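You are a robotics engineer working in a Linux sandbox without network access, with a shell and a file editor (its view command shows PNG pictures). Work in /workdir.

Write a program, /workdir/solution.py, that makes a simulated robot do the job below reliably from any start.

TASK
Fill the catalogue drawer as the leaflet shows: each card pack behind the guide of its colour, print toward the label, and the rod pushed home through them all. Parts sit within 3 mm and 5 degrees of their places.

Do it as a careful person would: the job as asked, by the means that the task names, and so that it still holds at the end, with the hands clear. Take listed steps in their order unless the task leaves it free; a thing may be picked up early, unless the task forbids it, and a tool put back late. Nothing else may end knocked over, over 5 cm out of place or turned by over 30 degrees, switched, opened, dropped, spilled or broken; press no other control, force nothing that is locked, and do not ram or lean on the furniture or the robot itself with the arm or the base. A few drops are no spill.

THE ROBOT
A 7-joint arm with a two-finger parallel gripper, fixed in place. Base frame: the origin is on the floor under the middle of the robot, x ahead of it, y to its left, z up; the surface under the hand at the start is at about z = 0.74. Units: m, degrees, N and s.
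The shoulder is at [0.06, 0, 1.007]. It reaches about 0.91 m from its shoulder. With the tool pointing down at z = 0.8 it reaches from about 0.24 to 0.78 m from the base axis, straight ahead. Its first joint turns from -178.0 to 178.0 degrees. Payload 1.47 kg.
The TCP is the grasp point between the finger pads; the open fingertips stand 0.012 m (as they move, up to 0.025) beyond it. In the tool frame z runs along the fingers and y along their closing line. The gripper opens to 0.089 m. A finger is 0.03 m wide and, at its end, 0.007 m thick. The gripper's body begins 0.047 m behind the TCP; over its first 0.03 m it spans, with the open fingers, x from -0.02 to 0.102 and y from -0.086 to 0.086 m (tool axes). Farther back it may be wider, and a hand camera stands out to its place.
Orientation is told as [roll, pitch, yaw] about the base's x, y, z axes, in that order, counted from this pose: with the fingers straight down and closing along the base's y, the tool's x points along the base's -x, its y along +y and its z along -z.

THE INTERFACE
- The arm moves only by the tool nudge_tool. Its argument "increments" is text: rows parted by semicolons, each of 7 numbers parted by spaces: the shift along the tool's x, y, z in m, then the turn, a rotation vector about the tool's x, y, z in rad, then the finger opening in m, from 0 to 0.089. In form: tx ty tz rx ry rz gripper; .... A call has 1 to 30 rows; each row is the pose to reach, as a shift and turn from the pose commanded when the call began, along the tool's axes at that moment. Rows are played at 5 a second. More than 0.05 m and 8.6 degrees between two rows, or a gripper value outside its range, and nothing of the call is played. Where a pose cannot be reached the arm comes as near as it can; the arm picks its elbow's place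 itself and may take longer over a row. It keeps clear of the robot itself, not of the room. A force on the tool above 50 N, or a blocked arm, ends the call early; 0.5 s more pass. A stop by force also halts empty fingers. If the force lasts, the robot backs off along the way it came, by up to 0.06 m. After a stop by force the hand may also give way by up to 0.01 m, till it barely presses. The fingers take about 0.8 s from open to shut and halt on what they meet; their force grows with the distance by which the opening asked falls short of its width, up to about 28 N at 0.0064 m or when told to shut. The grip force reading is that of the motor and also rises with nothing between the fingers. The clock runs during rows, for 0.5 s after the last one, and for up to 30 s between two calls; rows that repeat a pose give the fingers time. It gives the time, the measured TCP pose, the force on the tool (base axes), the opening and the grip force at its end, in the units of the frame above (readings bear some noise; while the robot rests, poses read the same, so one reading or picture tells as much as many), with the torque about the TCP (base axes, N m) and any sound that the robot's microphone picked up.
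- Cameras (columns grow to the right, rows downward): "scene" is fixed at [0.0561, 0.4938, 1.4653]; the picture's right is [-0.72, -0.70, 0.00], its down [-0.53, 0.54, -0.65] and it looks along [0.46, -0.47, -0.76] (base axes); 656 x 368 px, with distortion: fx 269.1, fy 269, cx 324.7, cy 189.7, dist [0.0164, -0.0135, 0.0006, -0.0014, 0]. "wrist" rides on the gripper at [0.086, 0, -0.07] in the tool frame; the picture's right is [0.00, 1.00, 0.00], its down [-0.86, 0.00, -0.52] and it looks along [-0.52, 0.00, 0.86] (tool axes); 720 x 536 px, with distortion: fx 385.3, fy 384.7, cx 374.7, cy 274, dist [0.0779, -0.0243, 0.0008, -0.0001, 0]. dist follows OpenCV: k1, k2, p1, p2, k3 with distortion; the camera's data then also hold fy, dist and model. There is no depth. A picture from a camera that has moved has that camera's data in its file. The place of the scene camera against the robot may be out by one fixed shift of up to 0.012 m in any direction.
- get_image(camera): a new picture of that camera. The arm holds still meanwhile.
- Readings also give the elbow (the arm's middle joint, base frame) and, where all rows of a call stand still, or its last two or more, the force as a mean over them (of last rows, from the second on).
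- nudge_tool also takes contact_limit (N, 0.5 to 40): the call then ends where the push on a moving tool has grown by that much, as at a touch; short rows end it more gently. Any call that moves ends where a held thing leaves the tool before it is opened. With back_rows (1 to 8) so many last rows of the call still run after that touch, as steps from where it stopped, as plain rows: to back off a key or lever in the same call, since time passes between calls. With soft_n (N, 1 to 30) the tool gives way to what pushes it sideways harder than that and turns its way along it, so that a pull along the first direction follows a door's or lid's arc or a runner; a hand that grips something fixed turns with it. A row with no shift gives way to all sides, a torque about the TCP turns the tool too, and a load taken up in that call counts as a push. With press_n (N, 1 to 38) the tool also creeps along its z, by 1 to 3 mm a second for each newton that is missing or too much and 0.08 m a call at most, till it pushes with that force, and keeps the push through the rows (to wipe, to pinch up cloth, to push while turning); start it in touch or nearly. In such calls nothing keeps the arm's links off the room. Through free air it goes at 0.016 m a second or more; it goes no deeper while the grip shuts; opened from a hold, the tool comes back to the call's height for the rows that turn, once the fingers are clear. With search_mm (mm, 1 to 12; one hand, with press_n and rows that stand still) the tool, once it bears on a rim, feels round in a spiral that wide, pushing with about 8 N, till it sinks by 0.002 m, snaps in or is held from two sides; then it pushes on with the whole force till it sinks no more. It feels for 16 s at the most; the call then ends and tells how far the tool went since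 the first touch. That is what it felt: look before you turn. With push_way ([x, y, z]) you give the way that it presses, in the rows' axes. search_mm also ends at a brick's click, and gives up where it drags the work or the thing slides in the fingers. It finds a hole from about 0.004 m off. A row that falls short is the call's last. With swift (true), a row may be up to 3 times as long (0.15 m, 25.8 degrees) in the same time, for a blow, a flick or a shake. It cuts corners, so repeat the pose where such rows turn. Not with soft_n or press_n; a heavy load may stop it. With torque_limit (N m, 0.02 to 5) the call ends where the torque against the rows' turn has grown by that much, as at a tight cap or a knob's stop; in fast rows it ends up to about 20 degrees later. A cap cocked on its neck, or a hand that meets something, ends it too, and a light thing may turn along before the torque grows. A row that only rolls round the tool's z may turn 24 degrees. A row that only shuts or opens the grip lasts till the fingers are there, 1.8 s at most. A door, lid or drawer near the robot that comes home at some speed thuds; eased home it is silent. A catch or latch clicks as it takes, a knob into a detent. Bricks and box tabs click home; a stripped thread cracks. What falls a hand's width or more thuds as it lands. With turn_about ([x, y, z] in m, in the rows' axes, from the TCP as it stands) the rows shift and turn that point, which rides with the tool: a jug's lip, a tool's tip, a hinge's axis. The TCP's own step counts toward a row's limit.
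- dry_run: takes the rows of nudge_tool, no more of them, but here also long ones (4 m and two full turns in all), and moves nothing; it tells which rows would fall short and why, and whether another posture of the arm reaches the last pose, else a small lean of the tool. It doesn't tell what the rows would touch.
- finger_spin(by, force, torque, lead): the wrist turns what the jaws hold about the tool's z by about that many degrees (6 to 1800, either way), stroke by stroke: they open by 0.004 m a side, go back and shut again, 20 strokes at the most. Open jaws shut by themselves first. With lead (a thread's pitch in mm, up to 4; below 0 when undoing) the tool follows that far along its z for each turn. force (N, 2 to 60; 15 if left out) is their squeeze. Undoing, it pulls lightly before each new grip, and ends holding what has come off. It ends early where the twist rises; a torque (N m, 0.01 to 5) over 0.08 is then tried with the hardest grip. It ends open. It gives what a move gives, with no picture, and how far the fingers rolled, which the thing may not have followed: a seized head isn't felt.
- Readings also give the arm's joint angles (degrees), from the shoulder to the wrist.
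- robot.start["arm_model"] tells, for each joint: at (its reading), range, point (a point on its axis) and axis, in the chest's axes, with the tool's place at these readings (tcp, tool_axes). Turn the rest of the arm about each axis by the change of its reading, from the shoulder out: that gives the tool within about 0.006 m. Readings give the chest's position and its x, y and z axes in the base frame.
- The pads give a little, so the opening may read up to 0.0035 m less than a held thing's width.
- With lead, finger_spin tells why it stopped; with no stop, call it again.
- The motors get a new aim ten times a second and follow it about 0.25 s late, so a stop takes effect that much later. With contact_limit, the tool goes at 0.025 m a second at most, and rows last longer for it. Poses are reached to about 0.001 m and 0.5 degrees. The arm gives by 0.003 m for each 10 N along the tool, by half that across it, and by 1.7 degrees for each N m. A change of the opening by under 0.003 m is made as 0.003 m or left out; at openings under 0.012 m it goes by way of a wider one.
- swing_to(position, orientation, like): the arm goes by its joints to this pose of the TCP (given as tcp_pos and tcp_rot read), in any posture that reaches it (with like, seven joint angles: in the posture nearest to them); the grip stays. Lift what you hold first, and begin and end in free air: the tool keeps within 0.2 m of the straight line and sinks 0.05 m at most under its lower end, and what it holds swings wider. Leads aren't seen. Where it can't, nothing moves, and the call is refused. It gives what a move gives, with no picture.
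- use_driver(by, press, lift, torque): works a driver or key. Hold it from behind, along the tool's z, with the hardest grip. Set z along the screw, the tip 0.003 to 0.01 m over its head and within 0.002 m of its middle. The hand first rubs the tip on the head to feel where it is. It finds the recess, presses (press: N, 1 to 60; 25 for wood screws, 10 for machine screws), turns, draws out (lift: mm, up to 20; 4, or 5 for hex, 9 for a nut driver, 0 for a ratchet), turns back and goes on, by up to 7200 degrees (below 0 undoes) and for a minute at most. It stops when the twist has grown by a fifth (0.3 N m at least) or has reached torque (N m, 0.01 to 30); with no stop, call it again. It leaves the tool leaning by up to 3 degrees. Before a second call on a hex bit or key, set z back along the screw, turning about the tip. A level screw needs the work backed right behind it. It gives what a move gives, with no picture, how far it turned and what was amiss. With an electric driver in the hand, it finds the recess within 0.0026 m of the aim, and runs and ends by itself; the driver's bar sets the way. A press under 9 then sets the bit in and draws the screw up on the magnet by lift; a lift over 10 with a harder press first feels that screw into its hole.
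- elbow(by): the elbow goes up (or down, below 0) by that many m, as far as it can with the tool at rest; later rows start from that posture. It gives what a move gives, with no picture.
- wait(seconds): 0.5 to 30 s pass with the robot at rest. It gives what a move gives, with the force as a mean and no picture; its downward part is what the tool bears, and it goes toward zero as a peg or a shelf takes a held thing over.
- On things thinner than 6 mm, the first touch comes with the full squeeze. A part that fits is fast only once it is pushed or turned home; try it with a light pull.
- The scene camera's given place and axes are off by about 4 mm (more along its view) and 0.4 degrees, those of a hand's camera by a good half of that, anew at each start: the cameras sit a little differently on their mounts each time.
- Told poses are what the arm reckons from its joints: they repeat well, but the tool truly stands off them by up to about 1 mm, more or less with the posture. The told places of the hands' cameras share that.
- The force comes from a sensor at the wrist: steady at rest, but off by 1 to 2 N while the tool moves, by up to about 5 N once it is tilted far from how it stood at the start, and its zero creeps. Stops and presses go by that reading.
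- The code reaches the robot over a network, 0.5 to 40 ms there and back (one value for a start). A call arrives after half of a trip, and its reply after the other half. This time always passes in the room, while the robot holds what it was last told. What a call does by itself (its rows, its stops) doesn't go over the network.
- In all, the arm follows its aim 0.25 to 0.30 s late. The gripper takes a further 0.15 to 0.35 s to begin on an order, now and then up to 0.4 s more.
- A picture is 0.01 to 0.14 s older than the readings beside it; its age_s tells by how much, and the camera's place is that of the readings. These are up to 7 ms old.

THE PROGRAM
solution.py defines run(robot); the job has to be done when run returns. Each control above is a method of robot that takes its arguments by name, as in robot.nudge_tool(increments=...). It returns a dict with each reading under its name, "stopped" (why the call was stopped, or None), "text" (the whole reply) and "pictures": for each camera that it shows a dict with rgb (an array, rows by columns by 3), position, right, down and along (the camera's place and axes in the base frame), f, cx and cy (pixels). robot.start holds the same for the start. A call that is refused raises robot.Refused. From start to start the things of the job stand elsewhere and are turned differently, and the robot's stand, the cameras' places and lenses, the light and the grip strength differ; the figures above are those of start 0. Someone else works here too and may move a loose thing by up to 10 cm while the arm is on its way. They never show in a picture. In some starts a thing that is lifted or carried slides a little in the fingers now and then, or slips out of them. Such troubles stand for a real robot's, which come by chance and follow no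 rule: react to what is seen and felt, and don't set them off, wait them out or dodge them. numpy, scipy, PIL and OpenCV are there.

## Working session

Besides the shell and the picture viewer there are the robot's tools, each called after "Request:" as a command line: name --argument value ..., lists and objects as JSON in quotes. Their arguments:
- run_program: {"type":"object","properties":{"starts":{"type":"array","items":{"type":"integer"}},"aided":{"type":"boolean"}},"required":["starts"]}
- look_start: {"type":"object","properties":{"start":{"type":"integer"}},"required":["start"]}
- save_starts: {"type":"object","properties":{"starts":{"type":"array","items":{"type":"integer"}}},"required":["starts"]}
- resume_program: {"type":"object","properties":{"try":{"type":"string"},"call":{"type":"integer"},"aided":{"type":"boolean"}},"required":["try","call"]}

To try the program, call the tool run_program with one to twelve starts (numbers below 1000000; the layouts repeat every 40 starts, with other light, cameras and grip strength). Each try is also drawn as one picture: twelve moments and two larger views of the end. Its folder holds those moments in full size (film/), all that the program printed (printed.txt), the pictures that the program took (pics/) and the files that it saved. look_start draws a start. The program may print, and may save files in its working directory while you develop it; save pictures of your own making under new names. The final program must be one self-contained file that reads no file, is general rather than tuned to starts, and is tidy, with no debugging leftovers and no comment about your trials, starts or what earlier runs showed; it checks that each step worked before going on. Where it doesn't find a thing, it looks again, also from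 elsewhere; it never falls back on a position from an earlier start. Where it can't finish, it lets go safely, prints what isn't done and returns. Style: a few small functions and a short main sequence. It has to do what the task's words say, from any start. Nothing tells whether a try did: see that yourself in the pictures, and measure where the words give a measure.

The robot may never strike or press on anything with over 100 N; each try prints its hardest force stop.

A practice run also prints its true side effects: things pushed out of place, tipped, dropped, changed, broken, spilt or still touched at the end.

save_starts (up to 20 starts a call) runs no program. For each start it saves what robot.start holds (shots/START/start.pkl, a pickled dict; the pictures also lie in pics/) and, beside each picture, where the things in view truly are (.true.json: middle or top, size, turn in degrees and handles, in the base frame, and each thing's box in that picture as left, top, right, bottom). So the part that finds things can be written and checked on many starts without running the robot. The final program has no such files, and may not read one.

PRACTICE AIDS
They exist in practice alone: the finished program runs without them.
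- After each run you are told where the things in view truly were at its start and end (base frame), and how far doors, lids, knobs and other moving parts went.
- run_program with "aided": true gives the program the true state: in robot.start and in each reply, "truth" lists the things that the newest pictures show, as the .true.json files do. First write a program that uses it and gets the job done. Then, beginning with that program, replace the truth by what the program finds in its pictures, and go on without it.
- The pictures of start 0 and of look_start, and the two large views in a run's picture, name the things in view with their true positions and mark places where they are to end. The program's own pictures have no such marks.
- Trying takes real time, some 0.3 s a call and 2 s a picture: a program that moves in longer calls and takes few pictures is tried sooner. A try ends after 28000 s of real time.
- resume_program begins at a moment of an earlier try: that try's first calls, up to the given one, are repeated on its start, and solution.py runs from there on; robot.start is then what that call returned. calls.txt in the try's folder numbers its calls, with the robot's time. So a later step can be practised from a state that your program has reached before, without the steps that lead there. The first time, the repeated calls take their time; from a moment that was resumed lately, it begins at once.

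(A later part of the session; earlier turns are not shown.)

```bash
cd /workdir/tmp; python tol.py 055 2>&1 | cut -c1-250 | tail -50
```

```text
255 seen [-0.2  1.9 -0.5  0.1 -0.5  0.4  0.3 -0.1] filled [-1.0  2.0 -1.0  0.0 -1.0 -0.0  1.0  0.5] end [-1.0  2.0 -1.0  0.0 -1.0 -0.0  1.0  0.5] g 0.0
257 seen [-0.9 -1.9  0.1 -0.3  0.6  0.2 -0.2 -0.1] filled [-2.0 -3.0 -0.0 -1.0  0.0 -0.0 -0.0 -0.5] end [-2.0 -3.0 -0.0 -1.0  0.0 -0.0 -0.0 -0.5] g -0.7
258 seen [ 0.2  0.5  0.1  0.9 -0.1 -0.7 -0.1 -0.0] filled [ 0.1 -0.9 -0.6  0.6 -0.2 -1.9  0.2 -0.8] end [ 0.1 -0.9 -0.6 -0.4 -0.2 -1.9  0.2 -0.8] g -0.5
259 seen [ 0.7 -1.6 -0.0  0.1  0.2  0.4  0.2  0.9] filled [-0.3 -3.4 -0.8 -0.4 -0.1  0.6  1.0  1.3] end [-0.3 -3.4 -0.8 -0.4 -1.0  0.6  1.0  1.3] g -0.2
260 seen [ 0.0  2.0 -0.2 -0.3 -0.8 -0.5  0.2  0.4] filled [-1.1  1.3 -1.4 -1.0 -1.9 -0.7  0.7  0.6] end [-1.1  1.3 -1.4 -1.0 -1.9 -0.7  0.7  0.6] g -0.4
264 seen [ 0.4 -1.5  0.0 -0.1  0.9  0.9  0.1  0.0] filled [-0.7 -3.4 -0.8 -1.2  0.2  0.8 -0.5 -0.4] end [-0.7 -3.4 -0.8 -1.2  0.2 -0.1 -0.5 -0.4] g -0.8
265 seen [ 0.4 -0.2  0.3 -0.8  0.3  0.4 -0.2 -0.4] filled [-1.0 -2.0 -1.0 -2.0 -0.0 -0.0  0.0 -1.5] end [-1.0 -2.0 -1.0 -2.0 -0.0 -0.0  0.0 -1.5] g -0.8
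267 seen [-0.9 -0.3 -0.9 -0.6  0.1  0.0  0.0 -0.6] filled [-1.6 -0.8 -0.9 -1.0 -0.2 -0.2  0.6 -0.1] end [-1.6 -0.8 -0.9 -1.0 -0.2 -0.2  0.6 -0.1] g -0.4
268 seen [-0.4 -0.3 -0.3 -0.4 -0.5 -0.1  0.3  1.2] filled [-1.8 -1.4 -1.4 -1.2 -0.9  0.0  1.2  2.1] end [-1.8 -1.4 -1.4 -1.2 -1.2  0.0  1.2  2.1] g -0.3
269 seen [ 0.3 -1.6  0.0  0.4  0.1  0.2  0.0 -0.1] filled [ 0.0 -3.0 -0.0  0.0 -0.0 -0.0 -0.0 -0.5] end [ 0.0 -3.0 -0.0  0.0 -0.0 -0.0 -0.0 -0.5] g -1.0
seen [-0.0 -0.3 -0.1 -0.1  0.0  0.1  0.1  0.1] [ 0.5  1.3  0.3  0.5  0.5  0.4  0.2  0.5]
filled [-0.9 -1.4 -0.8 -0.7 -0.4 -0.1  0.4  0.1] [ 0.7  1.8  0.5  0.7  0.6  0.7  0.5  1.0]
end [-0.9 -1.4 -0.8 -0.8 -0.5 -0.2  0.4  0.1] [ 0.7  1.8  0.5  0.6  0.7  0.6  0.5  1.0]
guides [-0.4 -0.5 -0.5 -0.5 -0.7 -0.7 -0.3] [ 0.4  0.5  0.5  0.5  0.4  0.3  0.3]
```

```bash
cd /workdir/src; cat a_core.py b_find.py
```

```text
import contextlib
import functools
import itertools

import cv2
import numpy as np
from scipy import fft
from scipy.optimize import linear_sum_assignment
from scipy.spatial.transform import Rotation

# Lengths are in mm and angles in degrees. A box is (x0, x1, y0, y1, z0, z1) in its thing's frame.
TABLE = 740.0
SLOTS = -90 + 32 * np.arange(7)
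DRAWER = [(-144.5, -134, -73.5, 73.5, 0, 66), (-134, 108, 67.5, 73.5, 0, 66), (-134, 108, -73.5, -67.5, 0, 66),
          (108, 126, -78, 78, 0, 94), (-134, 108, -67.5, 67.5, 0, 14),
          *((x - 1.3, x + 1.3, y - 0.15, y + 0.15, 18, 54) for x in SLOTS for y in (-63.3, 63.3))]
RIBS_AND_PULL = [(-134, 108, 63.5, 67.5, 14, 64), (-134, 108, -67.5, -63.5, 14, 64), (126, 145, -3, 3, 43, 58)]
CONTENTS = [(-134, 108, -67, 67, 14, 108)]
PACK = [(-12, 12, -62.5, 62.5, 0, 75)]
FOLLOWER = [(-7, 7, -62.5, 62.5, 0, 78)]
GUIDE = [(-1, 1, -67, 67, 0, 75)]
PACK_STAND = [(-108, 108, -72, 72, 0, 18)]
GUIDE_STAND = [(-126, 126, -75.5, 75.5, 0, 26)]
ROD = [(-272, 0, -2.4, 2.4, -0.3, 0.3), (0, 20, -9, 9, -0.3, 0.3)]
REST = [(-228, -9, -20, 20, 0, 6), (-228, -216, -20, 20, 6, 29), (-21, -9, -20, 20, 6, 29)]
LEAFLET = [(-210, 210, 12 * i, 170, 20 * i, 20 * i + 27) for i in range(13)]

# The leaflet's order, from the back of the drawer to its label, with the place of each guide's tab.
TABS = {'white': -42, 'purple': 42, 'orange': 0, 'blue': -42, 'yellow': 42, 'green': 0, 'red': -42}
# The red, green and blue of each part, up to the light's strength and cast.
PACKS = {'white pack': (95, 94, 92), 'purple pack': (80, 71, 85), 'orange pack': (96, 80, 61),
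         'blue pack': (72, 79, 89), 'yellow pack': (95, 90, 64), 'green pack': (74, 84, 71),
         'red pack': (91, 65, 60), 'follower': (66, 51, 45)}
GUIDES = {'white guide': (73, 68, 64), 'purple guide': (52, 43, 57), 'orange guide': (75, 55, 35),
          'blue guide': (39, 45, 59), 'yellow guide': (81, 72, 37), 'green guide': (39, 52, 39),
          'red guide': (64, 39, 37)}
IN_THE_OPEN = {'white guide': (87, 84, 81), 'purple guide': (60, 48, 66), 'orange guide': (90, 64, 40),
               'blue guide': (46, 56, 71), 'yellow guide': (87, 78, 37), 'green guide': (56, 74, 56),
               'red guide': (82, 47, 44), 'rod': (83, 73, 49), **PACKS}
ON_TABLE = (5, 5, 0, 0, 0, 3)
CARRY, SWING = 185, 245
CAMERA = (86, 0, -70, -31.1, 0, 90)
CROSS = np.cross(np.eye(3)[:, None], np.eye(3))
CELL = 4.0
GRID = np.stack(np.meshgrid(np.arange(-300, 1140, CELL), np.arange(-960, 960, CELL)), -1)


# ---------------------------------------------------------------- geometry

def placed(place, turn):
    matrix = np.eye(4)
    matrix[:3, 3], matrix[:3, :3] = place, turn.as_matrix()
    return matrix


def pose(x=0.0, y=0.0, z=0.0, roll=0.0, pitch=0.0, yaw=0.0):
    return placed((x, y, z), Rotation.from_euler('xyz', [roll, pitch, yaw], degrees=True))


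# Where a part can stand for a while, in the drawer's frame. A guide is too wide to stand level between the sides.
ON_FRONT = pose(117, 0, 94)
AGAINST_FRONT = [pose(x, 0, 14, pitch=lean) for x, lean in ((72, 23.5), (88.5, 12), (79, 12))]
ASKEW = [AGAINST_FRONT[1] @ pose(0, 25 * side, 30.5, roll=27 * side) for side in (1, -1)]


def inv(matrix):
    return np.linalg.inv(matrix)


def apply(matrix, points):
    return np.asarray(points, float) @ matrix[:3, :3].T + matrix[:3, 3]


def yaw_of(matrix):
    return np.degrees(np.arctan2(matrix[1, 0], matrix[0, 0]))


def wrap(angle):
    return (angle + 180) % 360 - 180


def azimuth(matrix):
    return np.degrees(np.arctan2(matrix[1, 3], matrix[0, 3]))


def turn_of(matrix):
    return Rotation.from_matrix(matrix[:3, :3])


def angles_of(matrix):
    return turn_of(matrix).as_euler('xyz', degrees=True)


def apart(first, second):
    return np.linalg.norm((first - second)[:3, 3])


def lattice(xs, ys, zs):
    return np.stack(np.meshgrid(xs, ys, zs, indexing='ij'), -1).astype(float)


def cloud(xs, ys, zs):
    return lattice(xs, ys, zs).reshape(-1, 3)


def inside(boxes, points):
    boxes, points = np.asarray(boxes, float), points[..., None, :]
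    return ((points > boxes[:, ::2]) & (points < boxes[:, 1::2])).all(-1).any(-1)


def lowest(boxes, frame):
    return frame[2, 3] + (np.reshape(boxes, (-1, 3, 2)) * frame[2, :3, None]).min(2).sum(1).min()


def ranges(boxes, eye, rays):
    """After how many of its lengths each ray from the eye enters one of the boxes."""
    boxes, rays = np.asarray(boxes, float), rays[..., None, :] + 1e-9
    low, high = (boxes[:, ::2] + 0.05 - eye) / rays, (boxes[:, 1::2] - 0.05 - eye) / rays
    enter, leave = np.minimum(low, high).max(-1), np.maximum(low, high).min(-1)
    return np.where((enter < leave) & (leave > 0), enter, np.inf).min(-1)


def outline(boxes, step=3.0):
    """Points along the outer edges of a body made of boxes, and the direction of the edge at each."""
    points, directions = [], []
    for box in np.reshape(boxes, (-1, 3, 2)).astype(float):
        for a, b, c in ((0, 1, 2), (1, 2, 0), (2, 0, 1)):
            count = int((box[a, 1] - box[a, 0]) / step)
            edge = np.zeros((2, 2, count, 3))
            edge[..., a] = np.linspace(*box[a], 2 * count + 1)[1::2]
            edge[..., b], edge[..., c] = box[b][:, None, None], box[c][:, None]
            edge, axes = edge.reshape(-1, 3), np.eye(3)
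            filled = sum(inside(boxes, edge + 0.2 * (i * axes[b] + j * axes[c])) for i in (-1, 1) for j in (-1, 1))
            points.append(edge[filled == 1])
            directions.append(np.tile(axes[a], (len(points[-1]), 1)))
    return np.vstack(points), np.vstack(directions)


class Thing:
    """A rigid thing: its boxes, and its pose on the table or on the thing that carries it."""

    def __init__(self, name, boxes, place, carrier=None, faint=()):
        self.name, self.boxes, self.place, self.carrier, self.faint = name, boxes, place, carrier, faint
        self.colour, self.misses, self.fumbles, self.nudges = None, 0, 0, 0

    @property
    def kind(self):
        return self.name.split()[-1]

    @property
    def solid(self):
        return [*self.boxes, *self.faint]

    @property
    def pose(self):
        return self.place if self.carrier is None else self.carrier.pose @ self.place

    @property
    def size(self):
        return np.ptp(np.reshape(self.boxes[0], (3, 2)), axis=1)

    @property
    def middle(self):
        return apply(self.pose, np.reshape(self.boxes[0], (3, 2)).mean(1))

    def move_to(self, target):
        self.place = target if self.carrier is None else inv(self.carrier.pose) @ target

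    def hand_over(self, carrier):
        where, self.carrier = self.pose, carrier
        self.move_to(where)

    def load(self, things):
        return [thing for thing in things if thing.carrier is self]

    def meets(self, boxes, frame, margin):
        """Tells whether boxes at a pose come within a margin of the thing: whether no axis parts them."""
        own, other = (np.reshape(body, (-1, 3, 2)) for body in (self.solid, boxes))
        frame = inv(self.pose) @ frame
        sides = frame[:3, :3].T
        axes = np.concatenate([np.eye(3), sides, *(sides @ CROSS)]).T
        gaps = np.abs((apply(frame, other.mean(2)) - own.mean(2)[:, None]) @ axes)
        spans = (np.ptp(own, axis=2) @ np.abs(axes))[:, None] + np.ptp(other, axis=2) @ np.abs(sides @ axes)
        return (gaps <= spans / 2 + margin * np.linalg.norm(axes, axis=0) + 1e-6).all(2).any()

    def edges(self, things):
        """The outline of the thing and of what it carries."""
        pieces = [(np.eye(4), *outline(self.boxes))] + [(t.place, *outline(t.boxes)) for t in self.load(things)]
        return (np.vstack([apply(place, points) for place, points, _ in pieces]),
                np.vstack([directions @ place[:3, :3].T for place, _, directions in pieces]))


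# ---------------------------------------------------------------- vision

class View:
    """A picture of the wrist camera. The mount is the camera's error on the hand, shared by all views."""

    def __init__(self, picture, mount, opening=89.0):
        self.rgb = cv2.GaussianBlur(np.sqrt(picture['rgb'].astype(np.float32) / 255), (0, 0), 0.8)
        self.told = np.eye(4)
        self.told[:3] = np.column_stack([picture['right'], picture['down'], picture['along'],
                                         1000 * np.array(picture['position'])])
        self.lens, self.mount = picture, mount
        self.free = np.zeros(self.rgb.shape[:2], np.uint8)
        self.free[4:-4, 4:-4] = 1
        for side in (-1, 1):
            inner, outer = side * (opening / 2 - 3), side * (opening / 2 + 14)
            corners = [(x, y, z) for x in (-18, 18) for y, z in
                       ((inner, 28 - 0.0018 * opening ** 2), (outer, 28 - 0.0018 * opening ** 2),
                        (inner, -35), (outer + side * 22, -35))]
            pixels = self.pixels(apply(inv(pose(*CAMERA)), corners))
            cv2.fillConvexPoly(self.free, cv2.convexHull(pixels.astype(np.int32)), 0)

    @property
    def pose(self):
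        return self.told @ pose(*self.mount)

    def pixels(self, local):
        k1, k2, p1, p2, _ = self.lens['dist']
        x, y = (np.clip(local[..., i] / np.maximum(local[..., 2], 1), -1.5, 1.5) for i in (0, 1))
        r = x * x + y * y
        radial = 1 + k1 * r + k2 * r * r
        return np.stack([(x * radial + 2 * p1 * x * y + p2 * (r + 2 * x * x)) * self.lens['f'] + self.lens['cx'],
                         (y * radial + 2 * p2 * x * y + p1 * (r + 2 * y * y)) * self.lens['fy'] + self.lens['cy']], -1)

    def project(self, points):
        return self.pixels(apply(inv(self.pose), points))

    def sample(self, pixels, image=None):
        image = self.rgb if image is None else image
        grid = np.float32(pixels if pixels.ndim == 3 else pixels[None])
        values = cv2.remap(image, grid[..., 0], grid[..., 1], cv2.INTER_LINEAR)
        return values if pixels.ndim == 3 else values[0]

    def sees(self, points, things):
        seen = self.sample(self.project(points), self.free) > 0
        for thing in things:
            back = inv(thing.pose)
            eye = apply(back, self.pose[:3, 3])
            seen[seen] = ranges(thing.solid, eye, apply(back, points[seen]) - eye) > 1
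        return seen


def match_edges(view, points, directions, reach):
    """For points on expected edges: the pixel of the nearby edge in the picture, the normal, and its strength."""
    pixels = view.project(points)
    along = view.project(points + directions) - pixels
    along /= np.linalg.norm(along, axis=1, keepdims=True) + 1e-9
    normal = along[:, ::-1] * [1, -1]
    offsets = np.arange(-reach - 1, reach + 1.1, 0.5)
    line = pixels[:, None] + offsets[:, None] * normal[:, None]
    profile = sum(view.sample(line + shift * along[:, None]) for shift in (-2, -1, 0, 1, 2)) / 5
    slope = np.linalg.norm(profile[:, 2:] - profile[:, :-2], axis=2)
    before, middle, after = slope[:, :-2], slope[:, 1:-1], slope[:, 2:]
    peaks = np.where((middle >= before) & (middle > after), middle, 0)
    best = np.arange(len(points)), np.argmax(np.sqrt(peaks) / (1 + (offsets[2:-2] / reach) ** 2), axis=1)
    between = 0.25 * (before - after)[best] / np.minimum((before - 2 * middle + after)[best], -1e-6)
    found = pixels + (offsets[2:-2][best[1]] + np.clip(between, -0.25, 0.25))[:, None] * normal
    return found, normal, peaks[best]


def fit(thing, views, things, freedom, reaches=(6, 4, 3, 2, 2), calibrate=False):
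    """Moves a thing, with what it carries, until its edges lie on those in the views.

    freedom is how far each of its six coordinates may be off. Returns the share of edges that were found."""
    start, mount = thing.pose, views[0].mount
    points, directions = thing.edges(things)
    spread = np.r_[freedom, np.array([3, 3, 3, 0.3, 0.3, 0.3]) * calibrate]
    free, state, mount_before = np.flatnonzero(spread), np.zeros(12), mount.copy()

    def errors(values):
        frame, camera = start @ pose(*values[:6]), pose(*(mount_before + values[6:]))
        return np.concatenate([((view.pixels(apply(inv(view.told @ camera) @ frame, p)) - found) * normal).sum(1)
                               for view, p, found, normal, _ in matches])

    for reach in reaches:
        matches, lengthwise, frame = [], [], thing.pose
        for view in views:
            seen = view.sees(apply(frame, points), things)
            if seen.any():
                matches.append((view, points[seen], *match_edges(
                    view, apply(frame, points[seen]), directions[seen] @ frame[:3, :3].T, reach)))
                lengthwise.append(np.abs(directions[seen, 0]) > 0.5)
        if sum(len(match[1]) for match in matches) < 20:
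            return 0.0
        strength = np.concatenate([match[4] for match in matches])
        for _ in range(3):
            error = errors(state)
            jacobian = np.column_stack([(errors(state + 0.01 * np.eye(12)[i]) - error) / 0.01 for i in free])
            weight = 0.2 * np.minimum(strength / 0.04, 1) ** 2 / (1 + (error / (0.3 * reach)) ** 2) ** 2
            state[free] -= np.linalg.solve(jacobian.T @ (weight[:, None] * jacobian) + np.diag(spread[free] ** -2.0),
                                           jacobian.T @ (weight * error) + state[free] / spread[free] ** 2)
        thing.move_to(start @ pose(*state[:6]))
        mount[:] = mount_before + state[6:]
    good, lengthwise = (np.abs(errors(state)) < 1.2) & (strength > 0.012), np.concatenate(lengthwise)
    share = min((good[group].sum() + 10 * good.mean()) / (group.sum() + 10) for group in (lengthwise, ~lengthwise))
    return share * min(len(good) / 30, 1)


def best_fit(thing, views, things, freedom=ON_TABLE, shifts=((0,), (0, 5), (0, -5), (5,), (-5,)), **options):
    """The best of several fits, each begun with another shift, as edges that lie close together can be mixed up."""
    mount = views[0].mount
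    start, mount_before, fits = thing.place, mount.copy(), []
    for shift in shifts:
        thing.place, mount[:] = start @ pose(*shift), mount_before
        fits.append((fit(thing, views, things, freedom, **options), thing.place, mount.copy()))
        if fits[-1][0] > 0.85:
            break
    quality, thing.place, mount[:] = max(fits, key=lambda result: result[0] + 0.03 * (result is fits[0]))
    return quality
np.set_printoptions(precision=1, suppress=True, linewidth=200)  # dbg
LOG = []  # dbg
def log(*a): print(*a, file=open('log.txt', 'a' if LOG else 'w')); LOG.append(0)  # dbg
SNAPS = []  # dbg
def snap(tag, arm, desk):  # dbg
    import pickle  # dbg
    SNAPS.append((tag, arm.count, arm.mount.copy(), arm.pose, arm.aim, arm.width, [(t.name, t.boxes, t.pose, 'hand' if t.carrier is arm else t.carrier and desk.things.index(t.carrier), t.faint) for t in desk.things]))  # dbg
    pickle.dump(SNAPS, open('snaps.pkl', 'wb'))  # dbg
    pickle.dump({t.name: t.colour for t in desk.things}, open('colours.pkl', 'wb'))  # dbg
import warnings; warnings.simplefilter('ignore')  # dbg
from a_core import *


def edge_field(view, pixels):
    """The strength and direction of edges, as complex numbers with twice the angle of the edge's normal."""
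    image = view.sample(pixels, cv2.GaussianBlur(view.rgb, (0, 0), 1))
    slope = (cv2.Sobel(image, -1, 1, 0) + 1j * cv2.Sobel(image, -1, 0, 1)) / 8
    field = (slope ** 2).sum(-1)
    return field / (np.abs(field) + 0.025 ** 2)


def whiteness(view, pixels):
    darkest = view.rgb.min(2)
    return np.clip(5 * (view.sample(pixels, darkest) / np.median(darkest) - 1.1), 0, 1)


def top_view(views, height, feature):
    """A feature of the pictures, laid on the level plane at a height and averaged over the views."""
    total, count = 0, 0.5
    points = np.dstack([GRID, np.full(GRID.shape[:2], TABLE + height)])
    for view in views:
        pixels = view.project(points)
        seen = cv2.erode(view.sample(pixels, view.free), np.ones((3, 3)))
        total, count = total + seen * feature(view, pixels), count + seen
    return total / count


def best_place(layers, allowed, yaws=range(0, 360, 3)):
    """The pose on the table at which the layers, each (map, points, weights, order of the angle), agree best."""
    best, place = -np.inf, None
    spectra = [fft.fft2(np.complex64(layer[0])) for layer in layers]
    for yaw in yaws:
        product = 0
        for spectrum, (_, points, weights, order) in zip(spectra, layers):
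            kernel = np.zeros(allowed.shape, np.complex64)
            columns, rows = np.rint(apply(pose(yaw=yaw), points)[:, :2] / CELL).astype(int).T
            np.add.at(kernel, (rows, columns), weights * np.exp(1j * order * np.radians(yaw)))
            product = product + spectrum * fft.fft2(kernel).conj()
        score = np.where(allowed, fft.ifft2(product).real, -np.inf)
        peak = np.unravel_index(np.argmax(score), score.shape)
        if score[peak] > best:
            best, place = score[peak], pose(*GRID[peak], TABLE, yaw=yaw)
    return place


def search(thing, views, things, *where):
    """Finds a thing, with what it carries, by its level edges."""
    points, directions = thing.edges(things)
    heights = np.where(np.abs(directions[:, 2]) < 0.5, 4 * np.round(points[:, 2] / 4), 0)
    levels = [heights == h for h in np.unique(heights) if h > 7 and np.sum(heights == h) > 40]
    weights = -(directions[:, 0] + 1j * directions[:, 1]) ** 2 / np.sum(levels)
    layers = [(top_view(views, points[on, 2].mean(), edge_field), points[on], weights[on], 2) for on in levels]
    thing.move_to(best_place(layers, *where))
    fit(thing, views, things, ON_TABLE, reaches=(8, 6, 4))
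    return best_fit(thing, views, things)


def near(place, radius):
    return np.linalg.norm(GRID - place[:2, 3], axis=2) < radius


def find_leaflet(views, allowed):
    points = cloud(range(-228, 229, 4), range(-16, 32, 4), 0)
    paper = (np.abs(points[:, 0]) < 210) & (points[:, 1] >= 0)
    weights = np.where(paper, 1 / paper.sum(), -1 / (~paper).sum())
    return best_place([(top_view(views, 10, whiteness), points, weights, 0)], allowed)


def colour_of(part, views, things):
    box = part.boxes[0]
    across, heights = ((-1.2, 1.2), (64, 68, 72)) if box[1] < 2 else ((-3, 0, 3), box[5] + 0.1)
    points = apply(part.pose, cloud(across, range(-56, 57, 8), heights))
    samples = [view.sample(view.project(points))[view.sees(points, things)] for view in views]
    return np.median(np.vstack([np.ones(3), *samples]), axis=0)


def print_contrast(pack, side, views, things):
    """How strongly a title stands out on one face of a pack, in each view that shows the face well."""
    patch = lattice(12.2 * side, side * np.arange(-54, -10), np.arange(53, 74))[0]
    points, contrasts = apply(pack.pose, patch), []
    for view in views:
        eye = apply(inv(pack.pose), view.pose[:3, 3]) - (0, 0, 60)
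        if side * eye[0] > 0.3 * np.linalg.norm(eye) and view.sees(points.reshape(-1, 3), things).all():
            face = view.sample(view.project(points)).mean(2)
            ink = (face[:, :4].max(1) + face[:, -4:].max(1)) / 2 - face[:, 6:-6].mean(1)
            contrasts.append(ink.mean() / face.mean())
    return contrasts


def name_parts(parts, views, things, palette):
    """Gives each part the name and shape that go with its colour. Returns the worst colour error."""
    colours = [colour_of(part, views, things) for part in parts]
    ratios = np.log(colours)[:, None] - np.log(list(palette.values()))
    ratios -= ratios.mean((0, 1))
    errors = np.linalg.norm(ratios - 0.7 * ratios.mean(2, keepdims=True), axis=2)
    rows, columns = linear_sum_assignment(errors)
    for part, colour, column in zip(parts, colours, columns):
        part.name, part.colour = list(palette)[column], colour
        if part.name == 'follower':
            part.boxes = FOLLOWER
    return errors[rows, columns].max()


def turn_round(parts):
    for part in parts:
        part.place = part.place @ pose(yaw=180)


def face_packs(stand, views, things):
    """Turns the parts of a pack stand so that their x axes point out of the printed faces."""
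    packs = [part for part in stand.load(things) if part.name != 'follower']
    front, back = (np.median([c for pack in packs for c in print_contrast(pack, side, views, things)] or [0.02])
                   for side in (1, -1))
    log('print', round(front, 3), round(back, 3))  # dbg
    if back > front:
        turn_round(stand.load(things))


def tab_shows(guide, turn, views, things):
    """The share of a tab's upper edge that the views show, with the guide turned by so much."""
    rim = Thing('tab', [(*guide.boxes[1][:4], 93.5, 94)], guide.pose @ pose(yaw=turn))
    return fit(rim, views, [thing for thing in things if thing is not guide], (1, 0, 0, 0, 0, 0), (3, 2))


def face_guides(stand, views, things):
    """Adds the tabs, and turns the guides so that their tabs are on the sides that the leaflet shows."""
    guides = stand.load(things)
    for guide in guides:
        middle = TABS[guide.name.split()[0]]
        guide.boxes = GUIDE + [(-1, 1, middle - 22.5, middle + 22.5, 75, 94)]
    if sum(tab_shows(guide, 180, views, []) - tab_shows(guide, 0, views, []) for guide in guides) > 0:
        turn_round(guides)
```

```bash
cd /workdir/src; cat c_arm.py d_job.py
```

```text
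from b_find import *


# ---------------------------------------------------------------- the arm

class Failed(Exception):
    """A step that didn't work."""


class Dropped(Failed):
    """What the fingers held has left them."""


def fingertips(x, y, z, heading, lean):
    """The tool's pose with the fingertips at a point, the camera toward the heading, and the fingers leaning that way."""
    return pose(x, y, z, 0, 180 + lean, 180 + heading) @ pose(z=-25)


def heading_of(tool):
    """The tool's heading, counted so that the last joint stays within its range."""
    return azimuth(tool) + wrap(np.degrees(np.arctan2(tool[0, 1], -tool[1, 1])) - azimuth(tool))


def between(start, end, step):
    """Poses along the straight way from one pose of the tool to another."""
    first, last = heading_of(start), heading_of(end)
    rest = [turn_of(pose(yaw=-h) @ p) for h, p in ((first, start), (last, end))]
    turn, shift = (rest[1] * rest[0].inv()).as_rotvec(), (end - start)[:3, 3]
    count = int(max(np.linalg.norm(shift) / step, (abs(last - first) + np.degrees(np.linalg.norm(turn))) / 8)) + 1
    path = []
    for share in np.arange(1, count + 1) / count:
        path.append(pose(*start[:3, 3] + share * shift, yaw=first + share * (last - first)))
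        path[-1][:3, :3] = path[-1][:3, :3] @ (Rotation.from_rotvec(share * turn) * rest[0]).as_matrix()
    return path


def raised(tool, height):
    """The same pose, lifted until the fingertips are at least that high over the table."""
    return pose(z=max(TABLE + height - apply(tool, (0, 0, 25))[2], 0)) @ tool


def backed(tool, distance):
    """The same pose, drawn back upward in the plane between the fingers."""
    up = (0, 0, 1) - tool[2, 1] * tool[:3, 1]
    return pose(*distance * up / np.linalg.norm(up)) @ tool


def drawn_in(tool):
    """The same pose, shifted to where the wrist is well within the arm's reach."""
    wrist = apply(tool, (0, 0, -250))[:2]
    return pose(*wrist * (450 / np.linalg.norm(wrist) - 1)) @ tool


class Arm:
    def __init__(self, robot):
        self.robot, self.state, self.mount = robot, robot.start, np.zeros(6)
        self.aim, self.opening, self.held = self.pose, 89.0, 0.0
        self.model = {key: np.array(value, float) for key, value in robot.start['arm_model'].items()}

    @property
    def pose(self):
        return pose(*1000 * np.array(self.state['tcp_pos']), *self.state['tcp_rot']) @ pose(pitch=180)

    @property
    def width(self):
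        return 1000 * self.state['width']

    def forward(self, angles):
        """The tool's place and axes at these joint angles, and a point and the axis of each joint."""
        turns = Rotation.from_rotvec(self.model['axis'] * (angles - self.model['at'])[:, None], degrees=True)
        turn, shift, points, axes = np.eye(3), np.array(self.state['chest position']), [], []
        for joint, point, axis in zip(turns.as_matrix(), self.model['point'], self.model['axis']):
            points.append(turn @ point + shift)
            axes.append(turn @ axis)
            turn, shift = turn @ joint, shift + turn @ (point - joint @ point)
        return turn @ self.model['tcp'] + shift, turn @ self.model['tool_axes'].T, np.array(points), np.array(axes)

    def posture(self, tool):
        """Joint angles for a pose of the tool, with the elbow up and a little reach to spare; None if there are none."""
        goal = apply(pose(yaw=azimuth(tool)), (8, 0, 0)) + tool[:3, 3]
        angles = np.array([azimuth(tool), 10, 0, 110, 0, 70, azimuth(tool) - heading_of(tool)])
        for _ in range(30):
            place, turn, points, axes = self.forward(angles)
            error = np.r_[goal / 1000 - place, 0.3 * Rotation.from_matrix(tool[:3, :3] @ turn.T).as_rotvec()]
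            if np.linalg.norm(error) < 0.001:
                return angles
            jacobian = np.vstack([np.cross(axes, place - points).T, 0.3 * axes.T]) * (1, 1, 0, 1, 1, 1, 1)
            change = np.degrees(jacobian.T @ np.linalg.solve(jacobian @ jacobian.T + 1e-4 * np.eye(6), error))
            angles = np.clip(angles + change * min(1, 25 / np.abs(change).max()), *(self.model['range'] + (7, -7)).T)
        return None

    def reaches(self, *tools):
        return all(self.posture(tool) is not None for tool in tools)

    def play(self, path, **options):
        """Follows a list of poses. Returns False if the arm was stopped or fell short."""
        for first in range(0, len(path), 30):
            steps = [inv(self.aim) @ tool for tool in path[first:first + 30]]
            rows = [(*step[:3, 3] / 1000, *turn_of(step).as_rotvec(), self.opening / 1000) for step in steps]
            self.state = self.robot.nudge_tool(
                increments=';'.join(' '.join(f'{value:.6f}' for value in row) for row in rows), **options)
            self.aim = self.aim @ steps[-1]
            if self.held and self.width < (self.held + self.opening) / 2:
                log('DROPPED', str(self.state['stopped'])[:18], self.pose[:3, 3], self.state['time_s'], self.state['text'].splitlines()[-2][:14])  # dbg
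                self.aim, self.held = self.pose, 0.0
                raise Dropped('a part slipped out of the fingers')
            if self.state['stopped'] or apart(self.aim, self.pose) > 8:
                log('  stop', str(self.state['stopped'])[11:34], (self.aim - self.pose)[:3, 3], self.state['force'])  # dbg
                self.aim = self.pose
                return False
        return True

    def move(self, *goals, step=40, **options):
        legs = zip((self.aim,) + goals, goals)
        return self.play([tool for start, end in legs for tool in between(start, end, step)], **options)

    def lifted(self, tool, height):
        """The same pose lifted to a height, or nearly so at the end of the arm's reach."""
        options = [raised(tool, z) for z in range(height, min(height, CARRY) - 25, -12)]
        return next(filter(self.reaches, options), options[0])

    def travel(self, goal, height=CARRY):
        """Goes to a pose in free air by way of a safe height, and brings the elbow up again if it has strayed."""
        above = self.lifted(goal, height)
        arrived = self.move(self.lifted(self.aim, height), above) or \
            self.move(drawn_in(raised(self.aim, height)), drawn_in(above), above)
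        like = self.posture(above)
        if like is not None and (not arrived or abs(self.state['joint angles'][2]) > 20):
            log('  swing', arrived, self.state['joint angles'], like)  # dbg
            with contextlib.suppress(self.robot.Refused):
                self.state = self.robot.swing_to(position=(above[:3, 3] / 1000).tolist(), like=like.tolist(),
                                                 orientation=angles_of(above @ pose(pitch=180)).tolist())
                self.aim = above
        if not self.move(goal):
            raise Failed('the arm could not get there')
        drift = (self.pose - self.aim)[:3, 3]
        if np.linalg.norm(drift) > 1.2:
            self.aim = pose(*0.7 * drift) @ self.aim

    def grip(self, opening):
        self.opening, self.held = opening, 0.0
        self.play([self.aim] * 3)
        self.held = self.width if self.width > opening + 1 else 0.0

    def take(self, thing, grip, width):
        """Shuts the fingers at a grip on a thing, lightly if on its edges. Tells whether they hold its width."""
        self.grip(width - 3 if width > 70 else 0)
        log('   gripped', round(self.width, 1), self.state['gripper_force'], self.state['force'])  # dbg
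        if not self.held or abs(self.width - width) > 1.5 + width / 30:
            return False
        error = inv(self.pose) @ thing.pose @ grip
        thing.carrier, thing.place = self, pose(error[0, 3], 0, error[2, 3], pitch=angles_of(error)[1]) @ inv(grip)
        return True

    def picture(self):
        self.count = getattr(self, 'count', 0) + 1  # dbg
        return View(self.robot.get_image(camera='wrist')['pictures']['wrist'], self.mount, self.width)

    def look(self, point, heading=None, distance=330, slant=0):
        """Takes a picture of a point from above, or at a slant from the side of the heading."""
        heading = azimuth(pose(*point)) if heading is None else heading
        for lean in sorted((28, 20, 10, 0, 40, 50), key=lambda lean: abs(24 - slant - lean)):
            camera = pose(*point, 0, 180 + lean, 180 + heading) @ pose(0, 0, 0, *CAMERA[3:]) @ pose(z=-distance)
            if self.reaches(camera @ inv(pose(*CAMERA))):
                self.opening = self.opening if self.held else 89.0
                self.travel(camera @ inv(pose(*CAMERA)), SWING)
                return [self.picture()]
        return []
from c_arm import *

# The hand's body in the tool's frame, and the lengths of a finger with its thickness there.
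HAND = [(-20, 20, -70, 70, -77, -47), (20, 104, -45, 45, -90, -47), (-48, 48, -48, 48, -295, -100)]
FINGER = {(8, 25): 7, (-22, 8): 14, (-32, -22): 17.5, (-42, -32): 24.5, (-64, -42): 42}


def shortening(opening):
    """How much the fingers draw back as they open."""
    return np.interp(opening, (40, 60, 75, 89), (0, 3.6, 7.7, 13))


def clear(tool, opening, things, but=None):
    """Tells whether the hand is clear of the table and the things at this pose."""
    fingers = [(-15, 15, *sorted((side * opening / 2, side * (opening / 2 + thickness))), *length - shortening(opening))
               for side in (-1, 1) for length, thickness in FINGER.items()]
    close = [thing for thing in things if apart(thing.pose, tool) < 450]
    return lowest(HAND, tool) > TABLE + 10 and lowest(fingers, tool) > TABLE and not any(
        thing is not but and thing.meets(fingers, tool, 1.5) or thing.meets(HAND, tool, 5) for thing in close)


# ---------------------------------------------------------------- finding things

class Desk:
    """What is known about the things on the table."""

    def __init__(self):
        self.drawer = Thing('drawer', DRAWER, pose(), faint=RIBS_AND_PULL)
        self.rest = Thing('rod rest', REST, pose())
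        self.rod = Thing('rod', ROD, pose(z=32), self.rest)
        self.leaflet = Thing('leaflet', LEAFLET, pose())
        self.stands, self.things = [], [self.drawer, self.rest, self.rod]
        for name, base, part, count, pitch in [('guide stand', GUIDE_STAND, GUIDE, 7, 36)] + \
                2 * [('pack stand', PACK_STAND, PACK, 4, 56)]:
            stand = Thing(name, base, pose())
            self.stands.append(stand)
            self.things += [stand] + [Thing('part', part, pose(pitch * (slot - (count - 1) / 2), 0, 6), stand)
                                      for slot in range(count)]

    def part(self, name):
        return next(thing for thing in self.things if thing.name == name)

    def without(self, part):
        return [thing for thing in self.things if thing is not part]

    def depth_on_table(self, point):
        """How far a point lies within the area that the things span, which is sure to be table."""
        corners = np.vstack([apply(thing.pose, outline(thing.boxes[:1])[0])
                             for thing in (self.drawer, self.rest, self.leaflet, *self.stands)])
        return cv2.pointPolygonTest(cv2.convexHull(np.float32(corners[:, :2])), point[:2].tolist(), True)


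def sweep(arm, azimuths, radius):
    if azimuth(arm.pose) > np.mean(azimuths):
        azimuths = azimuths[::-1]
    return [view for angle in azimuths
            for view in arm.look(apply(pose(yaw=angle), (radius, 0, TABLE)), distance=520)]


def close_views(arm, thing):
    """Pictures of a thing from both its ends, and for the drawer with the hand turned both ways."""
    if thing.name == 'rod rest':
        return arm.look(apply(thing.pose, (-120, 0, 30)))
    views = []
    for side in (-1, 1):
        point = apply(thing.pose, (side * {'pack stand': 110, 'guide stand': 70}.get(thing.name, 0), 0, 60))
        views += arm.look(point, azimuth(thing.pose) + side * 65 * (thing.name == 'drawer'), distance=300)
    return views


def survey(arm, views):
    """Finds everything in the views and in closer ones. Returns None if something isn't found."""
    desk, free = Desk(), np.ones(GRID.shape[:2], bool)
    for thing in [desk.drawer, *desk.stands, desk.rest]:
        family = [thing] + thing.load(desk.things)
        search(thing, views, family, free & near(desk.drawer.pose, 450) if thing is desk.rest else free)
        close = close_views(arm, thing)
        views += close
        search(thing, views, family, free & near(thing.pose, 150 if thing is not desk.rest else 300))
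        best_fit(thing, views, family, reaches=(8, 6, 4, 3, 2, 2), calibrate=thing is desk.drawer)
        quality = best_fit(thing, close, family) if close else 0
        log(thing.name, round(quality, 2), thing.pose[:2, 3], round(yaw_of(thing.pose), 1), arm.mount)  # dbg
        if quality < 0.4:
            return None
        free &= ~near(thing.pose, 100)
    guide_stand, *pack_stands = desk.stands
    worst = max(name_parts(guide_stand.load(desk.things), views, desk.things, GUIDES),
                name_parts([p for stand in pack_stands for p in stand.load(desk.things)], views, desk.things, PACKS))
    log('colours', worst, [t.name for t in desk.things if t.carrier])  # dbg
    if worst > 0.25:
        return None
    face_guides(guide_stand, views, desk.things)
    for stand in pack_stands:
        face_packs(stand, views, desk.things)
    desk.leaflet.move_to(find_leaflet(views, near(desk.drawer.pose, 380)))
    log('leaflet', desk.leaflet.pose[:2, 3], yaw_of(desk.leaflet.pose))  # dbg
    desk.things.append(desk.leaflet)
    return desk


def find_everything(arm):
    views = [arm.picture()]
    arm.travel(fingertips(*arm.pose[:2, 3], TABLE + 330, azimuth(arm.pose), 0), height=330)
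    arm.robot.elbow(by=0.2)
    for azimuths, radius in (((-50, -25, 0, 25, 50), 600), ((-85, -62, -37, -12, 12, 37, 62, 85), 680),
                             ((-75, -50, -25, 0, 25, 50, 75), 520)):
        views += sweep(arm, azimuths, radius)
        desk = survey(arm, views)
        if desk:
            return desk
        views = []
    raise Failed('the things of the job were not found')


def stands_still(arm, desk, thing, view):
    """Fits a thing on the table to a new picture. If it has been moved, finds it anew and returns False."""
    before = thing.pose
    quality = best_fit(thing, [view], desk.things)
    log('  ', thing.name, round(quality, 2), (inv(before) @ thing.pose)[:2, 3], round(yaw_of(inv(before) @ thing.pose), 1))  # dbg
    if quality > 0.48 and apart(before, thing.pose) < 4:
        return True
    thing.move_to(before)
    find_again(arm, desk, thing)
    return apart(before, thing.pose) < 2 and abs(yaw_of(inv(before) @ thing.pose)) < 1


def search_near(thing, views, things, place):
    return search(thing, views, things, near(place, 150), yaw_of(place) + np.arange(-60, 61, 3)) if views else 0


def find_again(arm, desk, thing):
    """Looks for a thing round the place where it stood, if need be from several sides."""
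    before, views = thing.pose, []
    for x, y in ((0, 0), (-90, -60), (90, -60), (0, 90)):
        views += arm.look(apply(before, (x, y, 60)), distance=360)
        quality = search_near(thing, views, desk.things, before)
        log('AGAIN', thing.name, round(quality, 2), (inv(before) @ thing.pose)[:2, 3], round(yaw_of(inv(before) @ thing.pose), 1))  # dbg
        snap('again', arm, desk)  # dbg
        if quality > 0.6 - 0.05 * len(views):
            return
    raise Failed(f'the {thing.name} was not found again')
```

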